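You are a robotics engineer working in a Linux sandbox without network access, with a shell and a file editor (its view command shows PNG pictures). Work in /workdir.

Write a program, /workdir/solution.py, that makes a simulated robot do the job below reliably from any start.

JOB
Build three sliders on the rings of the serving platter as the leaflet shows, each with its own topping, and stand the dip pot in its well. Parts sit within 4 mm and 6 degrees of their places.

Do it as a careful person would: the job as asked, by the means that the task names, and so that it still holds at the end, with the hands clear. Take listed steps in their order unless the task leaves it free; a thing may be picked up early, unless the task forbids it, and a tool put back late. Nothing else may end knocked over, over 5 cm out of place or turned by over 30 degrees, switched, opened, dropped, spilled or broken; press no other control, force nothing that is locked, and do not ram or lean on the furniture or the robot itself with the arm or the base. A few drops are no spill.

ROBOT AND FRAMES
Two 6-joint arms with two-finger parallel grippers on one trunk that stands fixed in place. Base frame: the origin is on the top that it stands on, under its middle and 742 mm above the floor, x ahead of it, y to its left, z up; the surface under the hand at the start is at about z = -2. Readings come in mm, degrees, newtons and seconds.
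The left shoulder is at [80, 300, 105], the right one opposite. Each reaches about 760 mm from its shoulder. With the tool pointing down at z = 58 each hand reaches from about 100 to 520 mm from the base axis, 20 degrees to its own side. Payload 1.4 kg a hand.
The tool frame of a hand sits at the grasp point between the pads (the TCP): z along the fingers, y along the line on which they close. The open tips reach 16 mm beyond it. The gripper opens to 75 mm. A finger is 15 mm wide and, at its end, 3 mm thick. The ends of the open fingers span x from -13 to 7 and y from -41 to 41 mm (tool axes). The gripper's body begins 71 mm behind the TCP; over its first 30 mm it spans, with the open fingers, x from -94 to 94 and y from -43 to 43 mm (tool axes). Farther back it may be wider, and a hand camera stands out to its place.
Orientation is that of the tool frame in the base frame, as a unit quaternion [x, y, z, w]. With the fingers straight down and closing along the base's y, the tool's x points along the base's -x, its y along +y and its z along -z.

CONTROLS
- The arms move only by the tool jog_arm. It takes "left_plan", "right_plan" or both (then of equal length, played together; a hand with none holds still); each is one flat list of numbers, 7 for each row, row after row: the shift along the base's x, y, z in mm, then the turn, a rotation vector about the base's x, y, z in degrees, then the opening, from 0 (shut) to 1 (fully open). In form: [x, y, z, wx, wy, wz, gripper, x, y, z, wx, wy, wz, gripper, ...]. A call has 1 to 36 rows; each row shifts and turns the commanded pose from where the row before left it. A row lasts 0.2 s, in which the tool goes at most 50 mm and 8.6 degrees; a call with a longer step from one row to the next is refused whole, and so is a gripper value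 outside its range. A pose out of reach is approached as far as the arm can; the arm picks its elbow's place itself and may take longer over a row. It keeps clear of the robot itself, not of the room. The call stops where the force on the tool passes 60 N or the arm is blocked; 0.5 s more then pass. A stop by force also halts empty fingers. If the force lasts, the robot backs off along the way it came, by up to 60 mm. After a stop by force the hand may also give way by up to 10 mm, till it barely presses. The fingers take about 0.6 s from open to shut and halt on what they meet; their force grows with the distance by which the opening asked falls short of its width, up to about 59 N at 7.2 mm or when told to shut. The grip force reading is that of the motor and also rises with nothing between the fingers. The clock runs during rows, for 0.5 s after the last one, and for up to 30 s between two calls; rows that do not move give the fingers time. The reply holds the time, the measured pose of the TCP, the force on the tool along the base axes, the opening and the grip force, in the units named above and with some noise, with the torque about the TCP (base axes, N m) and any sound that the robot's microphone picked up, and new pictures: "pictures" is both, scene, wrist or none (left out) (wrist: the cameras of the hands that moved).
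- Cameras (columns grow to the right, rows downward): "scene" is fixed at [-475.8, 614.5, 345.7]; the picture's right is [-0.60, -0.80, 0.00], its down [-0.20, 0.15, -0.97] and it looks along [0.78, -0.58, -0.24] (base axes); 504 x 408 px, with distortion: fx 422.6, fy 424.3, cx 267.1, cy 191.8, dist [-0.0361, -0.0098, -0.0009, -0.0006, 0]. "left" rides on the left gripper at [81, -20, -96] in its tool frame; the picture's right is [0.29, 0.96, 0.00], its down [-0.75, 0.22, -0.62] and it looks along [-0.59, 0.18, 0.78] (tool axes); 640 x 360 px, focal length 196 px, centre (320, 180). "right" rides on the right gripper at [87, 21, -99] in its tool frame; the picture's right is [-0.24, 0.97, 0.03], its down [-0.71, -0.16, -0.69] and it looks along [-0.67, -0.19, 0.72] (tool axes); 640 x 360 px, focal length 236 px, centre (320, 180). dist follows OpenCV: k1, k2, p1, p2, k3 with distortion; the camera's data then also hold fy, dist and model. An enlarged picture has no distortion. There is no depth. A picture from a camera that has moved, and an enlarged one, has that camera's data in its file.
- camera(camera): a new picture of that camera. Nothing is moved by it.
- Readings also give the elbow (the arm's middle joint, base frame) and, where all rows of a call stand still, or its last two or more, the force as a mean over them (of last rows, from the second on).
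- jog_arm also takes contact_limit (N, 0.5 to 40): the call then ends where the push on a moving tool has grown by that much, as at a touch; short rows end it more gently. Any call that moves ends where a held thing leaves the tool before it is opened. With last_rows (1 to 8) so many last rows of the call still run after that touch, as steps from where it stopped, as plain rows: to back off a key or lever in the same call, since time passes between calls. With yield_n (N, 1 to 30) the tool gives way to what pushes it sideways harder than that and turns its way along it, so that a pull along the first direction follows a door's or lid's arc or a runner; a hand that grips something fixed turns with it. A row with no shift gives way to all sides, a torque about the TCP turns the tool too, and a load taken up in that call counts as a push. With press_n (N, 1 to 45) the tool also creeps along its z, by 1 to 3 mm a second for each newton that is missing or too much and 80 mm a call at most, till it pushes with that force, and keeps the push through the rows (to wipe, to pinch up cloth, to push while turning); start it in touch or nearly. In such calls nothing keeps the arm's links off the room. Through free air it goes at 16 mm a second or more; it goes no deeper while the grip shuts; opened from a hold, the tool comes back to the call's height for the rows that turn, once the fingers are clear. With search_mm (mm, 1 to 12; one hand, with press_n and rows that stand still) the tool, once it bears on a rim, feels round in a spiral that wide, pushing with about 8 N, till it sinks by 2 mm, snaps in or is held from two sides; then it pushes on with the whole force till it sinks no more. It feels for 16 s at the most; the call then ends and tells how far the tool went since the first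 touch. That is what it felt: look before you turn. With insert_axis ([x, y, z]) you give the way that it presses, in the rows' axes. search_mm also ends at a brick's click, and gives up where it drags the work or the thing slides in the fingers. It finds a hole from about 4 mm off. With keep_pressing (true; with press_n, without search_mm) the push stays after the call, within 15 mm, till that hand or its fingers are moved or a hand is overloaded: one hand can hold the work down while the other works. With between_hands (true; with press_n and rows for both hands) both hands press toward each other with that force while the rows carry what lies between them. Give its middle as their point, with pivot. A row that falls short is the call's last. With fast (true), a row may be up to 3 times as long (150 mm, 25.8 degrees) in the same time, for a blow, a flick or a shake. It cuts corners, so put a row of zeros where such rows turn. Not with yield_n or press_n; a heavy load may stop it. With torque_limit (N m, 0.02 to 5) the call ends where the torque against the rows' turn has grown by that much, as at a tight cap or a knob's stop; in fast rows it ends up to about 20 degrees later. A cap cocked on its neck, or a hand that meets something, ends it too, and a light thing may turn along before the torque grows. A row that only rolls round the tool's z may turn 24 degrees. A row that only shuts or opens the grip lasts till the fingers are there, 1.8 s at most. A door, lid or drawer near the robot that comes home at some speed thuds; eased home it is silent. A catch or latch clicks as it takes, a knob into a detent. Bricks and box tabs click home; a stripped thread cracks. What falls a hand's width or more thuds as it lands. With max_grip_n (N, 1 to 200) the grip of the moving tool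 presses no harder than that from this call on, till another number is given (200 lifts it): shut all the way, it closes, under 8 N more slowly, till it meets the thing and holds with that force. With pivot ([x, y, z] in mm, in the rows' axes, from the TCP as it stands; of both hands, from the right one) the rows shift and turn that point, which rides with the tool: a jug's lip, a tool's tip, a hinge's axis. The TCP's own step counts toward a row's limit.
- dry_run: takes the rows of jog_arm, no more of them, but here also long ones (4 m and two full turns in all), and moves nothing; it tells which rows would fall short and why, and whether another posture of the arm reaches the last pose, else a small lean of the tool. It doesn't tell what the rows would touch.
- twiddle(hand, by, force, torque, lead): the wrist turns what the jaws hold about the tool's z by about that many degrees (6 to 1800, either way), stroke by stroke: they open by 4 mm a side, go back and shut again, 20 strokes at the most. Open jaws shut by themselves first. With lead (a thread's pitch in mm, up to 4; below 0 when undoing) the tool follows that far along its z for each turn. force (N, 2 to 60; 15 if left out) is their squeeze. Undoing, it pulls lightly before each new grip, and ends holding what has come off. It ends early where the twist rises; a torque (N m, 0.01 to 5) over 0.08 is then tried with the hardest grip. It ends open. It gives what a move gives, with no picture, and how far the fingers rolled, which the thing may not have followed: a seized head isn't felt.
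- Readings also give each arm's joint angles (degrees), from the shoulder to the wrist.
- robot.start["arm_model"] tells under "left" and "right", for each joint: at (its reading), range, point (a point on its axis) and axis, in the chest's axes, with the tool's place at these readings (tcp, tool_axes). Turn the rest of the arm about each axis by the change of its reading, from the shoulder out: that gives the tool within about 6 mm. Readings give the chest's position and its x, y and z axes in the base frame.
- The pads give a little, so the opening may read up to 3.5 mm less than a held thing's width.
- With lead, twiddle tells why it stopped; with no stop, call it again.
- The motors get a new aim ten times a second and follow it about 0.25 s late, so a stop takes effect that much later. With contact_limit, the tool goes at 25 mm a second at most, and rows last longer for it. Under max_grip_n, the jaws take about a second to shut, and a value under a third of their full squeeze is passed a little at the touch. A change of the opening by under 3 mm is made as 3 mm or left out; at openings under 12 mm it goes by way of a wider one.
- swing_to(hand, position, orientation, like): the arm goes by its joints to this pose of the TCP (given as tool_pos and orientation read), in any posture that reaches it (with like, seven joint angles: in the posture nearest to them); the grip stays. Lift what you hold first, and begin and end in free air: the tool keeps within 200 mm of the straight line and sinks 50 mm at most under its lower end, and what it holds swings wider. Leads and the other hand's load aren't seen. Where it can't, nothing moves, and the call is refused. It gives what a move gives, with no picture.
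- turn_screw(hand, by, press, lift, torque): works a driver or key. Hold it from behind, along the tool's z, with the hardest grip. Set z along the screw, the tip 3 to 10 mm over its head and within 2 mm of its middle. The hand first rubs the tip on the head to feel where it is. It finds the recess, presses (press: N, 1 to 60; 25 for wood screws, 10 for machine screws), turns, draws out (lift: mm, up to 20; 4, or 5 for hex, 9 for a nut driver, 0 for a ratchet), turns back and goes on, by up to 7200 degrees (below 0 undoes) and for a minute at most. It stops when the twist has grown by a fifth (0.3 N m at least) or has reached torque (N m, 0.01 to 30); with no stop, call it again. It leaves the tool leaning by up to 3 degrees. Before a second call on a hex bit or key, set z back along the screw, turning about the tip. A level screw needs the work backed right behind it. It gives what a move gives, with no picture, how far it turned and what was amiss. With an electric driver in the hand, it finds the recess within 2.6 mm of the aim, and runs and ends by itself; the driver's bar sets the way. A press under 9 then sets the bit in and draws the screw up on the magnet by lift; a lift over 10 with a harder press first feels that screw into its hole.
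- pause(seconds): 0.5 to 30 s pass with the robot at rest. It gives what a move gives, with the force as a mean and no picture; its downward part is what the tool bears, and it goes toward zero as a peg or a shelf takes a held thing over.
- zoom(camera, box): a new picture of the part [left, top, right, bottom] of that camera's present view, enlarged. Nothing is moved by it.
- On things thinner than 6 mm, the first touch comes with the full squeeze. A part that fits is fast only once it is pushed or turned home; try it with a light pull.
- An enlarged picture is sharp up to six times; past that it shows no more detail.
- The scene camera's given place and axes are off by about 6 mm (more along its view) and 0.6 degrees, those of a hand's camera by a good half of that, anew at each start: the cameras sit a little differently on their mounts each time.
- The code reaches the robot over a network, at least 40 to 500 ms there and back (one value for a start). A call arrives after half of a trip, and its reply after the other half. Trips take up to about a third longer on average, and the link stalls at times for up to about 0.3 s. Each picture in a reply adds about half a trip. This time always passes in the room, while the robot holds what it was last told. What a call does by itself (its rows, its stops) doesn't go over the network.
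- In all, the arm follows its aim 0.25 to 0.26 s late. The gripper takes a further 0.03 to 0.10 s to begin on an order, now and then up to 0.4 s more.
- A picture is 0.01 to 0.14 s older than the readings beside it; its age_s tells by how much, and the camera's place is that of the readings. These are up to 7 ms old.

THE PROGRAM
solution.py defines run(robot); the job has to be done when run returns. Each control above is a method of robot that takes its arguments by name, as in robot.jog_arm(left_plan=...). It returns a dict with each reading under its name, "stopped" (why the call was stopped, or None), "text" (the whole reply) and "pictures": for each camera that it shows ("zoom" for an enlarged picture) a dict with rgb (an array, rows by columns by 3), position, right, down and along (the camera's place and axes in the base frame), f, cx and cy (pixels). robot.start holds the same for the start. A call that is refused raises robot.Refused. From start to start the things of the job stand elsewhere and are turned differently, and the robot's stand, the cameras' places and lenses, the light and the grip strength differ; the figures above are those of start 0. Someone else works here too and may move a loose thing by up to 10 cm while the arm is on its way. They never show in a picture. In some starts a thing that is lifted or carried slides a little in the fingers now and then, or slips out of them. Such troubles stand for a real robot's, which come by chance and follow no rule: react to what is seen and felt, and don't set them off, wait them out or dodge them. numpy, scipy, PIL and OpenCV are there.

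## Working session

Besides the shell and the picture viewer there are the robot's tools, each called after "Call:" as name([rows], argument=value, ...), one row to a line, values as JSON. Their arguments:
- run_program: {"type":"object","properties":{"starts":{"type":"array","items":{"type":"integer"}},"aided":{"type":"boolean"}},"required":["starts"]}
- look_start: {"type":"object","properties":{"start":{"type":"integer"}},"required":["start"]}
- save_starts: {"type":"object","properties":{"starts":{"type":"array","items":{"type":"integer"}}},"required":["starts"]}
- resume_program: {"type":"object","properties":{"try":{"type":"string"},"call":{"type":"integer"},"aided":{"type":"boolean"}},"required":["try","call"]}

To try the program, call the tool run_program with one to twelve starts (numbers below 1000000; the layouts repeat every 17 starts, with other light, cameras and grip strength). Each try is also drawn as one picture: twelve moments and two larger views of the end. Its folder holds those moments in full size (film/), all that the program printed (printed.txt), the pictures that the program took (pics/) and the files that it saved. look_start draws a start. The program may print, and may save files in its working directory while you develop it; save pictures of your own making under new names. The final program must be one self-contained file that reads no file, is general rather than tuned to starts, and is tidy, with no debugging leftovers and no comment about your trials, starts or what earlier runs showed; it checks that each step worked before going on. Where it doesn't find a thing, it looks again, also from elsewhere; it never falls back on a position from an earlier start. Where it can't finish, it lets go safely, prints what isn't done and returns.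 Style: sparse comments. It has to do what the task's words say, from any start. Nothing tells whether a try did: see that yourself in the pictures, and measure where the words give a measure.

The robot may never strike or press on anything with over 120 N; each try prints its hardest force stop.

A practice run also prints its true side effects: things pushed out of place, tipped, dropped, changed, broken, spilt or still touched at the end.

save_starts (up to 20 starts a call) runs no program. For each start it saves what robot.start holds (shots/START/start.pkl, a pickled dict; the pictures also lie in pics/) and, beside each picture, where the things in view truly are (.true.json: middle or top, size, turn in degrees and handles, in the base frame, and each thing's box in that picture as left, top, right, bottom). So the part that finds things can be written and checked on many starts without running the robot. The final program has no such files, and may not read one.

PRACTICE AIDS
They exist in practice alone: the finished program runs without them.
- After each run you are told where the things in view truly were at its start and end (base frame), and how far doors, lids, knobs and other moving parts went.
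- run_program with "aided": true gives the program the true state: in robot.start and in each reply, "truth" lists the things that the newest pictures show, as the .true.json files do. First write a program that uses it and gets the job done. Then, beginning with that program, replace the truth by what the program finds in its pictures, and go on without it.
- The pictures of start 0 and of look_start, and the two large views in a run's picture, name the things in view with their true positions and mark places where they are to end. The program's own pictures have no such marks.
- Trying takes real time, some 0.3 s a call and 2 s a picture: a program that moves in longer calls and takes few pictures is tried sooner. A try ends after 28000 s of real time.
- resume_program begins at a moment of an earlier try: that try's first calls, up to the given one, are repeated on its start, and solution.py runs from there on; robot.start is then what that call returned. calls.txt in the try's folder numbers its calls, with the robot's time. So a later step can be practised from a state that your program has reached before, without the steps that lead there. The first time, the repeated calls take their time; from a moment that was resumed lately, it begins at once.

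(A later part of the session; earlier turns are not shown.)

```bash
cd /workdir && cat dev/mk.sh && wc -l dev/src/*.py && cat dev/src/a_head.py dev/src/e_plan.py dev/src/f_job.py
```

```text
#!/bin/sh
# mk.sh -> solution.py with debug lines and logger; mk.sh final -> clean file
cd /workdir
if [ "$1" = final ]; then cat dev/src/*.py | grep -v '#D$' > solution.py; else cat dev/src/*.py dev/logger.py > solution.py; fi
if [ "$1" = inject ]; then cat dev/inject.py >> solution.py; fi
python3 -c "import ast;ast.parse(open('solution.py').read())"
  120 dev/src/a_head.py
  249 dev/src/b_vision.py
  102 dev/src/c_arm.py
  368 dev/src/d_scene.py
  134 dev/src/e_plan.py
  440 dev/src/f_job.py
 1413 total
"""Build three sliders on the serving platter and stand the dip pot in its well.

The hand cameras fit the outlines of the parts and the platter. All fits go into one
adjustment that finds the things, their common size and the errors of the arms together.
"""
from copy import copy
from itertools import combinations, product
from types import SimpleNamespace

import cv2
import numpy as np
from numpy.linalg import inv, norm, solve
from scipy.ndimage import gaussian_filter1d, median_filter
from scipy.optimize import least_squares, linear_sum_assignment
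from scipy.spatial.transform import Rotation

DEG = np.pi / 180
UP = np.array([0., 0., 1.])
DOWN = np.diag([-1., 1., -1.])

# Shapes in mm at nominal size, as (radius, height) from the foot up.
PROFILE = {
    'dip pot': [(21.5, 0), (23, 2), (26, 35), (25.2, 36)],
    'bottom bun': [(26.5, 0), (28.5, 2.5), (29, 6), (29, 14.5), (28.3, 16)],
    'patty': [(25, 0), (27.1, 2), (27.6, 5), (27.6, 9), (27.1, 12), (25, 14)],
    'tomato': [(24.8, 0), (25.8, 2), (25.8, 8), (24.8, 10)],
    'onion': [(23.8, 0), (24.8, 2), (24.8, 8), (23.8, 10)],
    'pineapple': [(26.5, 0), (27.2, 1.5), (27.2, 9.5), (26.5, 11)],
    'top bun': [(27.5, 0), (29, 3), (29, 9), (27.5, 14.5), (24, 19.5), (19, 23.5), (12, 26.5), (4, 28)],
}
KINDS = list(PROFILE)
HEIGHT = {kind: shape[-1][1] for kind, shape in PROFILE.items()}
RADIUS = {kind: max(shape)[0] for kind, shape in PROFILE.items()}
RIM = {'dip pot': (23.8, 35.3), 'bottom bun': (29, 14.4), 'tomato': (25.2, 10), 'onion': (22.6, 10),
       'pineapple': (26.5, 11)}
SAUCE = (23.2, 29)
TRAY, TRAY_FLOOR, TRAY_RIM = np.array([162.5, 132.5, 0.]), 3.8, 12.

# Mean and spread of each kind's features in oddity().
LOOKS = {
    'dip pot': ([4.15, 0.71, 0.85, -2.87, -0.09, 0.03], [0.3, 0.05, 0.3, 0.3, 0.13, 0.1]),
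    'bottom bun': ([5.1, 0.55, -0.38, -2.64, 0.06, -0.25], [0.22, 0.07, 0.33, 0.16, 0.15, 0.1]),
    'patty': ([4.45, 0.67, 0.5, -2.0, -0.42, 0.25], [0.26, 0.045, 0.25, 0.2, 0.18, 0.12]),
    'tomato': ([5.05, 0.73, 1.53, -2.05, -0.34, 0.46], [0.22, 0.075, 0.27, 0.25, 0.2, 0.22]),
    'onion': ([5.1, 0.29, 0.57, -2.54, -0.11, -0.05], [0.21, 0.11, 0.32, 0.43, 0.22, 0.1]),
    'pineapple': ([5.2, 0.72, -1.2, -1.15, -1.5, -0.09], [0.22, 0.07, 0.45, 0.24, 0.22, 0.14]),
    'top bun': ([4.77, 0.65, 0.54, -2.22, 1.45, -0.28], [0.25, 0.07, 0.35, 0.24, 0.38, 0.13]),
}

# The platter's frame lies in the middle of its top.
BOARD, BOARD_HEIGHT = np.array([150., 80., 0.]), 18.
RINGS, RING_RADIUS = np.array([[-98., -32, 0], [0, -32, 0], [98, -32, 0]]), 33.3
WELL, WELL_RADIUS, WELL_DEPTH = np.array([49., 45, 0]), 24.5, 6.

# The leaflet: the pot first, then these layers, each listed from the ring farthest from the well.
LAYERS = [['bottom bun'] * 3, ['patty'] * 3, ['tomato', 'onion', 'pineapple'], ['top bun'] * 3]
STEPS = [('dip pot', WELL - WELL_DEPTH * UP)] + [
    (layer[ring], RINGS[ring] + sum(HEIGHT[below[ring]] for below in LAYERS[:n]) * UP)
    for n, layer in enumerate(LAYERS) for ring in range(3)]
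KIT = [kind for kind, _ in STEPS]

# Sections of a finger in the tool frame: z, least x, greatest x, thickness.
FINGER = [(16, -7, 4.3, 2.6), (-8, -27, 3.3, 8), (-20, -38, 5, 13), (-40, -70, 8, 20), (-50, -95, 9, 23),
          (-62, -95, 9, 25)]
PAD, TIPS = 0.7, np.array([0., 0., 16.])


def rot(v):
    return cv2.Rodrigues(np.array(v, float))[0]


def rotvec(R):
    return cv2.Rodrigues(np.array(R, float))[0][:, 0]


def skew(v):
    return np.array([[0, -v[2], v[1]], [v[2], 0, -v[0]], [-v[1], v[0], 0]])


def lever(v):
    """Maps a small shift and turn at one point to those at a point v away."""
    M = np.eye(6)
    M[:3, 3:] = -skew(v)
    return M


def twice(R):
    M = np.zeros((6, 6))
    M[:3, :3] = M[3:, 3:] = R
    return M


def lean(axis):
    """The least rotation that takes the vertical to this axis."""
    v = np.cross(UP, axis)
    return rot(v / (norm(v) + 1e-12) * np.arctan2(norm(v), axis[2]))


def apart(a, b):
    return norm(a[..., :2] - b[..., :2], axis=-1)


def circle(radius, z, n):
    a = (np.arange(n) + 0.5) * 2 * np.pi / n
    e = np.column_stack([np.cos(a), np.sin(a), 0 * a])
    return e * radius + z * UP, np.cross(UP, e)


def finger(width, side):
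    return np.array([[[x, side * (width / 2 + PAD + y), z] for x, y in ((a, 0), (b, 0), (b, t), (a, t))]
                     for z, a, b, t in FINGER])


CLOUD = {kind: np.vstack([circle(r, z, 72)[0] for r, z in shape]) for kind, shape in PROFILE.items()}


class Unfinished(Exception):
    pass


TILTS = (0, 10, 20, 28)
TIP_HEIGHT = {'dip pot': 17., 'bottom bun': 3.5, 'patty': 3.}


def hand_points(arm, width):
    """Points on the fingers, the gripper's body, the wrist and the camera, in the tool frame."""
    points = []
    for side in (-1, 1):
        sections = finger(width, side)
        rings = np.concatenate([np.linspace(a, b, 7) for a, b in zip(sections[:4], sections[1:])])
        points.append(np.linspace(rings[:, [0, 3]], rings[:, [1, 2]], 5).reshape(-1, 3))
    points.append(list(product((-125, -90), (-40, 0, 40), (-150,))))
    points.append(arm.eye + np.array(list(product((-15, 0, 15), (-15, 0, 15), (-35, -18, 0)))) @ arm.eye_axes.T)
    return np.vstack(points)


def headroom(arm):
    """The room to keep under the hand: more under a tall part, which may slide down in the fingers."""
    return max(13, 0.7 * HEIGHT[arm.held.part.kind] + 4) if arm.held else 13


class Planner:
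    """Chooses how to hold a part, and how high to travel, so that the hand touches nothing else."""

    def __init__(self, scene):
        self.scene = scene

    def opening(self, kind):
        return min(75., 2 * RADIUS[kind] * self.scene.size + 12)

    def obstacles(self, X, ignore=None):
        """For each thing, how far the points are outside its footprint, and the height of its top."""
        scene = self.scene
        for part in scene.parts:
            if part is not ignore:
                yield apart(X, part.p) - RADIUS[part.kind] * scene.size, scene.top(part)
        if scene.platter:
            yield scene.outside(X), scene.platter.p[2]
        for middle, R, half in scene.trays():
            yield abs((abs((X - middle) @ R) - half)[..., :2].max(-1)) - 3, scene.common[0] + TRAY_RIM

    def clearance(self, X, foot, ignore):
        gaps = [np.maximum(outside, X[:, 2] - top).min() for outside, top in self.obstacles(X, ignore)
                if top > foot[2] + 2]
        # The leaflet leans back from somewhere behind the work.
        leaflet = max(440, foot[0] + 50) + 0.52 * (X[:, 2] - self.scene.common[0]) - X[:, 0]
        return min(gaps + [leaflet.min()])

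    def grip_pose(self, kind, foot, axes, yaw, tilt):
        R = attitude(yaw, tilt)
        offset = -R @ [-2 + 0.07 * tilt, 0, 14]
        offset[2] = TIP_HEIGHT.get(kind, 2.5) - (finger(0, 1)[0] @ R[2]).min()
        return foot + axes @ offset, axes @ R

    def approach(self, arm, part, foot, axes, tilt, height, avoid=()):
        """The best way for this arm to hold the part at this place: its cost and its yaw."""
        bearing, opening, options = arm.bearing(foot), self.opening(part.kind), []
        closing = [finger(opening - by, side)[0] for by in (8, 16, 24) for side in (-1, 1)]
        points = np.vstack([hand_points(arm, opening), *closing])
        posts = [np.zeros(3)] + [other.base + other.errors[14:17] for other in self.scene.arms]
        girth = np.where(points[:, 0] > 40, 54, 76)
        for turn in range(-100, 101, 10) if apart(foot, arm.base) < 620 else ():
            p, R = self.grip_pose(part.kind, foot, axes, bearing + turn, tilt)
            X = p + points @ R.T
            gap, room = self.clearance(X, foot, part), min((apart(X, post) - girth).min() for post in posts)
            if gap > -3 and room > 0:
                cost = (turn / 45) ** 2 + max(0, 8 - gap) ** 2 / 3 + max(0, 25 - room) ** 2 / 100
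                cost += sum(20 * (abs(bearing + turn - yaw) < 35) for other, yaw in avoid if other is arm)
                options.append((cost, bearing + turn, p, R))
        for cost, yaw, p, R in sorted(options, key=lambda o: o[0]):
            ends = p, p + max(height - foot[2], 0) * UP
            if all(arm.joints(e, R)[1] > -15 for e in ends) and all(arm.reading_for(e, R)[2] > 2.5 for e in ends):
                return cost, yaw
        return np.inf, None

    def direct(self, part, source, axes, target, avoid=()):
        """The best single carry."""
        height = max([self.scene.top(p) for p in self.scene.parts] + [source[2], target[2]]) + 14
        best = SimpleNamespace(cost=np.inf)
        for tilt, arm in product(TILTS, self.scene.arms):
            cost = (tilt / 14) ** 2
            if cost < best.cost:
                place_cost = self.approach(arm, part, target, np.eye(3), tilt, height)[0]
                if cost + place_cost < best.cost:
                    pick_cost, yaw = self.approach(arm, part, source, axes, tilt, height, avoid)
                    if cost + place_cost + pick_cost < best.cost:
                        best = SimpleNamespace(cost=cost + place_cost + pick_cost, part=part, arm=arm, tilt=tilt,
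                                               yaw=yaw, stop=None)
        return best

    def route(self, part, target, avoid):
        """The next carry: to the target, or to a free place on the platter from which the other arm goes on."""
        scene, axes = self.scene, lean(part.R[:, 2])
        best = self.direct(part, part.p, axes, target, avoid)
        for x in (-112, 116, -65, -25):
            stop = np.array([x, 45., 0])
            spot = scene.spot(stop)
            if best.cost > 6 and all(apart(p.p, spot) > 64 * scene.size for p in scene.parts):
                first = self.direct(part, part.p, axes, spot, avoid)
                first.cost += 6 + self.direct(part, spot, np.eye(3), target).cost
                if first.cost < best.cost:
                    best, first.stop = first, stop
        return best

    def travel_height(self, arm, p, R):
        """The least height of the tool at which it can swing over to this pose."""
        points = hand_points(arm, max(arm.width, arm.opening))[::3]
        if arm.held:
            points = np.vstack([points, arm.held.p + self.scene.size * CLOUD[arm.held.part.kind][::5] @ arm.held.R.T])
        X = np.vstack([at * [1, 1, 0] + points @ axes.T for at, axes in sweep(arm, *arm.pose(), p, R, 40)])
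        floor = np.full(len(X), self.scene.common[0] + TRAY_RIM)
        for outside, top in self.obstacles(X):
            floor = np.where(outside < 12, np.maximum(floor, top), floor)
        return (floor - X[:, 2]).max() + headroom(arm)


def sweep(arm, p0, R0, p1, R1, n):
    """Poses of an eased move that goes round the arm's base."""
    def polar(p, R):
        bearing = arm.bearing(p) * DEG
        turn = np.angle((R[1, 1] - 1j * R[0, 1]) / np.exp(1j * bearing))
        return np.array([bearing, apart(p, arm.base), p[2], bearing + turn])

    a, b = polar(p0, R0), polar(p1, R1)
    tip, poses = rotvec(rot((a[3] - b[3]) * UP) @ R1 @ R0.T), []
    for t in (1 - np.cos(np.linspace(0, np.pi, n + 1))) / 2:
        bearing, reach, z, yaw = a + t * (b - a)
        # Close to the base the camera needs room to pass.
        turning = min(t, 1 - t) * abs(b[3] - b[0] - a[3] + a[0]) / (20 * DEG)
        reach += max(0, 175 - reach) * min(1, turning)
        poses.append((arm.base + rot(bearing * UP) @ [reach, 0, z], rot((yaw - a[3]) * UP) @ rot(t * tip) @ R0))
    return poses


SURVEY = [(25, 290, 140), (15, 160, 145), (-45, 160, 145), (-25, 290, 140)]
SEARCH = [(0, 220, 140), (-50, 280, 140), (-70, 220, 140), (-40, 340, 135), (-15, 340, 135), (40, 220, 140),
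          (-20, 160, 145), (20, 340, 135), (-65, 350, 135), (-90, 200, 140)]
PARKED = (35, 180, 145)
SQUEEZE = {'dip pot': 9., 'bottom bun': 1.5, 'tomato': 1.5, 'top bun': 1.5}


class Job:
    def __init__(self, robot):
        self.robot = robot
        self.arms = [Arm(name, robot.start) for name in ('left', 'right')]
        self.scene = Scene(self.arms)
        self.planner = Planner(self.scene)
        self.active, self.served = self.arms[0], {}

    # Moving

    def jog(self, steps, rest=1, **options):
        plans = {arm.name + '_plan': [float(v) for row in rows + [[0] * 6] * rest for v in (*row, arm.opening / 75)]
                 for arm, rows in steps.items()}
        reply = readings = self.robot.jog_arm(**plans, **options)
        if reply['stopped']:
            # Fingers that have lost their part need this long to show it.
            readings = self.robot.pause(seconds=1.5)
        for arm in self.arms:
            arm.read(readings)
            arm.last_view = None
        if reply['stopped'] or any('reach' in k or 'sound' in k for k in reply): print('   !!', reply['stopped'], [(k, v) for k, v in reply.items() if 'reach' in k or 'sound' in k])  #D
        return reply

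    def move(self, goals, stride=42., **options):
        """Moves hands to true poses, by at most stride mm a row."""
        ends = {arm: arm.reading_within_reach(*pose) for arm, pose in goals.items()}
        for n in range(1, 35):
            steps = {}
            for arm, end in ends.items():
                poses = sweep(arm, arm.p, arm.R, *end, n)
                steps[arm] = [np.r_[q - p, rotvec(S @ R.T) / DEG] for (p, R), (q, S) in zip(poses, poses[1:])]
            if all(norm(row[:3]) <= stride and norm(row[3:]) <= 8.4 for rows in steps.values() for row in rows):
                return self.jog(steps, **options)
        self.move({arm: sweep(arm, *arm.pose(), *pose, 2)[1] for arm, pose in goals.items()}, stride)
        return self.move(goals, stride, **options)

    def settle(self, arm, point, target, across, above):
        """Steps a point of the hand down to just above a target. Single rows are the arm's most exact moves."""
        last, aim = np.zeros(2), arm.p[2]
        for attempt in range(14):
            p, R = arm.pose()
            miss = target - p - R @ point
            gap, off = -miss[2], norm(miss[:2])
            print('      settle', -miss)  #D
            if gap < above and off < across * (1 if gap > 0 else 1.6) + 0.1 * max(attempt - 3, 0):
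                return True
            if arm.p[2] > aim + 7 or (arm.held and not self.holding(arm)):
                break
            height = max(gap / 2 - 1, 0.6 * above) + 0.7 * min(off, 2)
            shift = np.r_[miss[:2], min(height - gap, 0)] if gap > 0 else 2.5 * UP
< truncated lines 326-398 >
...= 'dip pot' and scene.sighted(view, view.seen[part])[1][2, 2] < np.cos(4.5 * DEG):
            part.rest = None
            scene.adjust()
        return part in view.seen and apart(part.p, before) < 10

    def calibrate_cameras(self):
        views = {arm: [] for arm in self.arms}
        for station in reversed(SURVEY):
            self.move({arm: arm.station(*station) for arm in self.arms}, rest=2)
            for arm in self.arms:
                view = View(self.close_up(arm, TIPS))
                view.p, view.R = arm.stated_eye, arm.eye_axes
                views[arm].append(view)
        for arm in self.arms:
            shift, score = fingertips(views[arm], arm.width)
            print('   tips', arm.name, shift, round(score, 2))  #D
            if score < 0.25:
                raise Unfinished(f'the {arm.name} camera does not show the fingertips')
            arm.eye = arm.stated_eye + shift

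    def survey(self):
        scene = self.scene
        self.calibrate_cameras()
        for arm in self.arms:
            scene.add(arm, self.robot.start['pictures'][arm.name])
            arm.opening = 0.
        for station in SURVEY:
            reply = self.move({arm: arm.station(*station) for arm in self.arms}, rest=2, pictures='wrist')
            for arm in self.arms:
                scene.add(arm, reply['pictures'][arm.name])
        stations = list(SEARCH)
        while True:
            self.move({arm: arm.station(*PARKED) for arm in self.arms})
            missing = scene.take_stock()
            print('stock', missing, scene.common[:3], scene.size)  #D
            if not missing:
                return scene.find_trays()
            if not stations:
                raise Unfinished('not found: ' + ', '.join(missing))
            for arm in self.arms:
                for station in stations[:3]:
                    reply = self.move({arm: arm.station(*station)}, rest=2, pictures='wrist')
                    scene.add(arm, reply['pictures'][arm.name])
                self.move({arm: arm.station(*PARKED)})
            del stations[:3]

    def viewpoints(self, arms):
        """Takes pictures from above where the first hand is, then from ever farther away."""
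        p, R = arms[0].pose()
        stops = [(arm, arm.station(*station)) for arm in arms for station in SURVEY + SEARCH]
        stops.sort(key=lambda stop: apart(stop[1][0], p) + 100 * (stop[0] is not arms[0]))
        for arm, pose in [(arms[0], (np.r_[p[:2], 135], R))] + stops:
            self.make_room(arm)
            self.travel(arm, *pose)
            yield self.look(arm)

    def search_parts(self):
        scene = self.scene
        for view in self.viewpoints(self.arms if self.active is self.arms[0] else self.arms[::-1]):
            while scene.missing() and (found := scene.discover(view, scene.missing())):
                print('   found', found.kind, found.p, found.R[:, 2])  #D
                scene.parts.append(found)
                # What it may have knocked against is inspected again.
                self.served = {part: step for part, step in self.served.items()
                               if scene.covered(part) or apart(part.p, found.p) > 80}
            if not scene.missing():
                return
        raise Unfinished('not found again: ' + ', '.join(scene.missing()))

    def search_platter(self, arm):
        scene = self.scene
        for view in self.viewpoints([arm]):
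            if scene.platter not in view.seen and not self.served:
                rings = [found.p for found, _ in scene.detect(view, ['ring'], scene.level(ON_TRAY))]
                scene.platter = scene.find_platter(rings, [view]) or scene.platter
                scene.update(view, [scene.platter])
            print('   platter search', scene.platter.p, scene.platter in view.seen)  #D
            if scene.platter in view.seen:
                return
        raise Unfinished('the platter is not found again')

    # Handling

    def holding(self, arm):
        held, kind = arm.held, arm.held.part.kind
        above_tips = (held.p - TIPS) @ held.R[:, 2] + HEIGHT[kind] * held.size
        return above_tips > 0 and -17 < arm.width - 2 * RADIUS[kind] * held.size < 5

    def release(self, arm):
        """Opens the fingers and lifts them clear of the part."""
        kind = arm.held.part.kind
        arm.opening, arm.held = self.planner.opening(kind), None
        for _ in range(4):
            if arm.width < arm.opening - 3:
                self.jog({arm: []}, rest=3)
        self.rise(arm, HEIGHT[kind] + 16)

    def rise(self, arm, by):
        p, R = arm.pose()
        for _ in range(3):
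            if arm.pose()[0][2] < p[2] + by - 6:
                self.move({arm: (p + by * UP, R)}, 12.)

    def see_held(self, arm, way):
        """Fits the held part: how far it has gone along a way in the hand, its whole seeming shift, and its axes."""
        held = arm.held
        middle = held.p + HEIGHT[held.part.kind] / 2 * held.R[:, 2]
        view = self.scene.add(arm, self.close_up(arm, middle))
        self.scene.update(view, [])  #D
        p, R = view.hand_p + view.hand_R @ (held.p + held.bias), view.hand_R @ held.R
        best, found = 0, None
        for reach, tilt, doubt in (3., 0.2, 0), (12., 0.2, 0.05), (12., 10., 0.18):
            trial = fit(view, held.part.kind, p, R, held.size, reach, tilt)
            if confirmed(view, trial) and trial.match - doubt > best:
                best, found = trial.match - doubt, trial
        if found is None:
            print('   held part not seen', arm.width)  #D
            return 0., np.zeros(3), held.R
        # The distance from the camera is too uncertain to count.
        shift = (found.p - p) @ view.hand_R
        along = solve(np.column_stack([way, middle - arm.eye, [0, 1, 0]]), shift)[0]
        print('   held', held.p, 'raw', shift, 'along', round(along, 1), rotvec(view.hand_R.T @ found.R @ inv(held.R)) / DEG, round(found.match, 2), arm.width)  #D
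        return along, shift, view.hand_R.T @ found.R

    def follow_slide(self, arm):
        """Notes where the part has slid to in the fingers. False if it has left them."""
        held, down = arm.held, -arm.pose()[1][2] * [1, 0, 1]
        if self.holding(arm):
            along, shift, R = self.see_held(arm, down)
            if along > 2 or norm(R[:, 2] - held.R[:, 2]) > 5 * DEG:
                held.p, held.R, held.bias = held.p + along * down, R, held.bias + shift - along * down
                print('   slid')  #D
        return self.holding(arm)

    def grip_pose(self, plan, above):
        part = plan.part
        axes = lean(part.R[:, 2]) if part.R[2, 2] < np.cos(5 * DEG) else np.eye(3)
        p, R = self.planner.grip_pose(part.kind, part.p, axes, plan.yaw, plan.tilt)
        return p + above * axes[:, 2], R

    def hover(self, plan):
        """Brings the open fingers over the part. False if it has moved away."""
        arm, part = plan.arm, plan.part
        over = HEIGHT[part.kind] * self.scene.size - TIP_HEIGHT.get(part.kind, 2.5)
        self.make_room(arm)
        arm.opening = self.planner.opening(part.kind)
        self.travel(arm, *self.grip_pose(plan, max(over + 16, 36)))
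        self.look(arm)
        return self.inspect(arm, part)

    def pick(self, plan):
        """Takes up the part that the hand hovers over. False if it is not held afterwards."""
        scene, arm, part = self.scene, plan.arm, plan.part
        over = HEIGHT[part.kind] * scene.size - TIP_HEIGHT.get(part.kind, 2.5)
        self.move({arm: self.grip_pose(plan, over + 6)}, 15.)
        if not self.inspect(arm, part):
            return False
        p, R = self.grip_pose(plan, over + 1)
        self.settle(arm, TIPS, p + R @ TIPS, 2.2, 9.)
        self.move({arm: self.grip_pose(plan, 4.)}, 15.)
        if not self.inspect(arm, part):
            return False
        p, R = self.grip_pose(plan, -1.2)
        if not self.settle(arm, TIPS, p + R @ TIPS, 1.6, 2.2):
            return False
        arm.opening, across = 0., 2 * RADIUS[part.kind] * scene.size
        for _ in range(2):
            self.jog({arm: []}, rest=4, max_grip_n=SQUEEZE.get(part.kind, 3.))
        print('   width', part.kind, round(arm.width - across, 1))  #D
        scene.parts.remove(part)
        (p, R), squash = arm.pose(), np.diag([1, min(1, (arm.width + 1) / across), 1])
        arm.held = held = SimpleNamespace(part=part, size=scene.size, p=(part.p - p) @ R * [1, 0, 1],
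                                          R=squash @ R.T @ part.R, bias=np.zeros(3), taken_with=R)
        if self.holding(arm):
            # The closing fingers may have pushed the part aside.
            aside = np.cross(held.R[:, 2], [0, 1, 0])
            along, shift, _ = self.see_held(arm, aside)
            held.p, held.bias = held.p + 0.75 * along * aside, shift - 0.75 * along * aside
            self.rise(arm, 20)
        if not self.follow_slide(arm):
            self.release(arm)
        return arm.held is not None

    def put_back(self, arm):
        held, R = arm.held, arm.held.taken_with
        if self.travel(arm, held.part.p - R @ held.p + 20 * UP, R):
            self.settle(arm, held.p, held.part.p, 2., 2.8)
        self.release(arm)

    def put(self, plan, point):
        """Sets the held part down at a point of the platter's frame. Gives the part if it is seen there."""
        scene, arm, held = self.scene, plan.arm, plan.arm.held
        spot, brim = scene.spot(point), max(-point[2], 0) * scene.size
        yaw = self.planner.approach(arm, plan.part, spot, np.eye(3), plan.tilt, spot[2] + 14)[1]
        if yaw is None:
            return self.put_back(arm)

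        def goal(above):
            R = attitude(yaw, plan.tilt)
            R = lean(np.cross(*(R @ held.R).T[:2])).T @ R
            return scene.spot(point) + (brim + above) * UP - R @ held.p, R

        if not self.travel(arm, *goal(headroom(arm) + 5)):
            return self.release(arm)
        platter = scene.platter
        if platter in self.look(arm).absent:
            self.search_platter(arm)
            if scene.platter is not platter:
                return self.put(plan, point)
            self.travel(arm, *goal(headroom(arm) + 5))
        if self.follow_slide(arm):
            self.move({arm: goal(8)}, 15.)
            self.look(arm)
        if self.follow_slide(arm):
            if brim:
                self.settle(arm, held.p, scene.spot(point) + brim * UP, 0.7, 3.)
            self.settle(arm, held.p, scene.spot(point), 1., 2.8)
        self.release(arm)
        part = Thing(plan.part.kind, scene.spot(point), np.eye(3), on_platter(point[2]))
        scene.parts.append(part)
        self.look(arm)
        return part if self.inspect(arm, part) else None

    # The job

    def middles(self, step):
        """What a step's part is to be centred on, in the platter's frame: its ring and the layer below."""
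        scene, point = self.scene, STEPS[step][1]
        below = [part for part, served in self.served.items() if served == step - 3 > 0]
        return [point] + [np.r_[((part.p - scene.platter.p) @ scene.platter.R)[:2] / scene.size, point[2]]
                          for part in below]

    def sits(self, part, step, tolerance):
        spots = [self.scene.spot(point) for point in self.middles(step)]
        level = abs(part.p[2] - spots[0][2]) < 4 and part.R[2, 2] > np.cos(3.5 * DEG)
        return level and all(apart(part.p, spot) < tolerance for spot in spots)

    def choose(self, kind, point, avoid):
        """Plans the next carry. Strays go first, and before them one that is in the way."""
        scene, spot = self.scene, self.scene.spot(point)
        loose = [part for part in scene.parts if part.kind == kind and part not in self.served]
        loose = [part for part in loose if apart(part.p, spot) < 62] or loose
        plans = {part: self.planner.route(part, spot, avoid) for part in loose}
        plan = plans[min(plans, key=lambda part: plans[part].cost - 50 * (part.rest is not ON_TRAY))]
        if plan.cost == np.inf:
            raise Unfinished(f'there is no way to carry the {kind} to its place')
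        print('PLAN', kind, point, plan.arm.name, plan.part.p, 'tilt', plan.tilt, 'turn', round(plan.yaw - plan.arm.bearing(plan.part.p)), 'cost', round(plan.cost, 1), plan.stop)  #D
        return plan

    def serve(self, step):
        """Brings a part to its place on the platter, again and again until it is seen there."""
        scene, kind, point = self.scene, KIT[step], np.mean(self.middles(step), 0)
        avoid, tolerance = [], 3.4 if kind == 'dip pot' else 2.6
        for _ in range(10):
            if scene.missing():
                self.search_parts()
            plan = self.choose(kind, point, avoid)
            if not self.hover(plan):
                continue
            part = plan.part
            if not self.sits(part, step, tolerance - 0.3):
                if not self.pick(plan):
                    avoid += [(plan.arm, plan.yaw)] * (part in scene.parts)
                    continue
                part = self.put(plan, point if plan.stop is None else plan.stop)
            print('   placed', kind, part and ((part.p - scene.spot(STEPS[step][1])) @ scene.platter.R, scene.sighted(scene.views[-1], scene.views[-1].seen[part])[1][:2, 2] / DEG))  #D
            if part and self.sits(part, step, tolerance):
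                self.served[part] = step
                return
            if part and plan.stop is None:
                tolerance = min(tolerance + 0.25, 3.4)
        raise Unfinished(f'the {kind} does not come to lie in its place')

    def undone(self):
        return [step for step in range(len(STEPS)) if step not in self.served.values()]

    def build(self):
        scene = self.scene

        def urgency(step):
            """Layer by layer, and in a layer the farthest ring first, so that little is carried over fresh stacks."""
            layer = (step + 2) // 3
            kinds = KIT[3 * layer - 2:3 * layer + 1]
            sources = [part.p for part in scene.parts if part.kind in kinds and part not in self.served]
            return layer, -sum(apart(scene.spot(STEPS[step][1]), p) for p in sources)

        self.survey()
        for _ in range(3 * len(STEPS)):
            if not self.undone():
                return
            self.serve(min(self.undone(), key=urgency))
        raise Unfinished('the parts do not stay in their places')

    def withdraw(self):
        for arm in self.arms:
            if arm.held:
                self.put_back(arm)
            self.park(arm)


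def run(robot):
    job = Job(robot)
    try:
        job.build()
        print('The platter is complete.')
    except (Unfinished, robot.Refused) as reason:
        print(f'Stopped: {reason}. Not in place:', ', '.join(KIT[step] for step in job.undone()))
    try:
        job.withdraw()
    except (Unfinished, robot.Refused) as reason:
        print(f'The hands are not clear: {reason}.')
```

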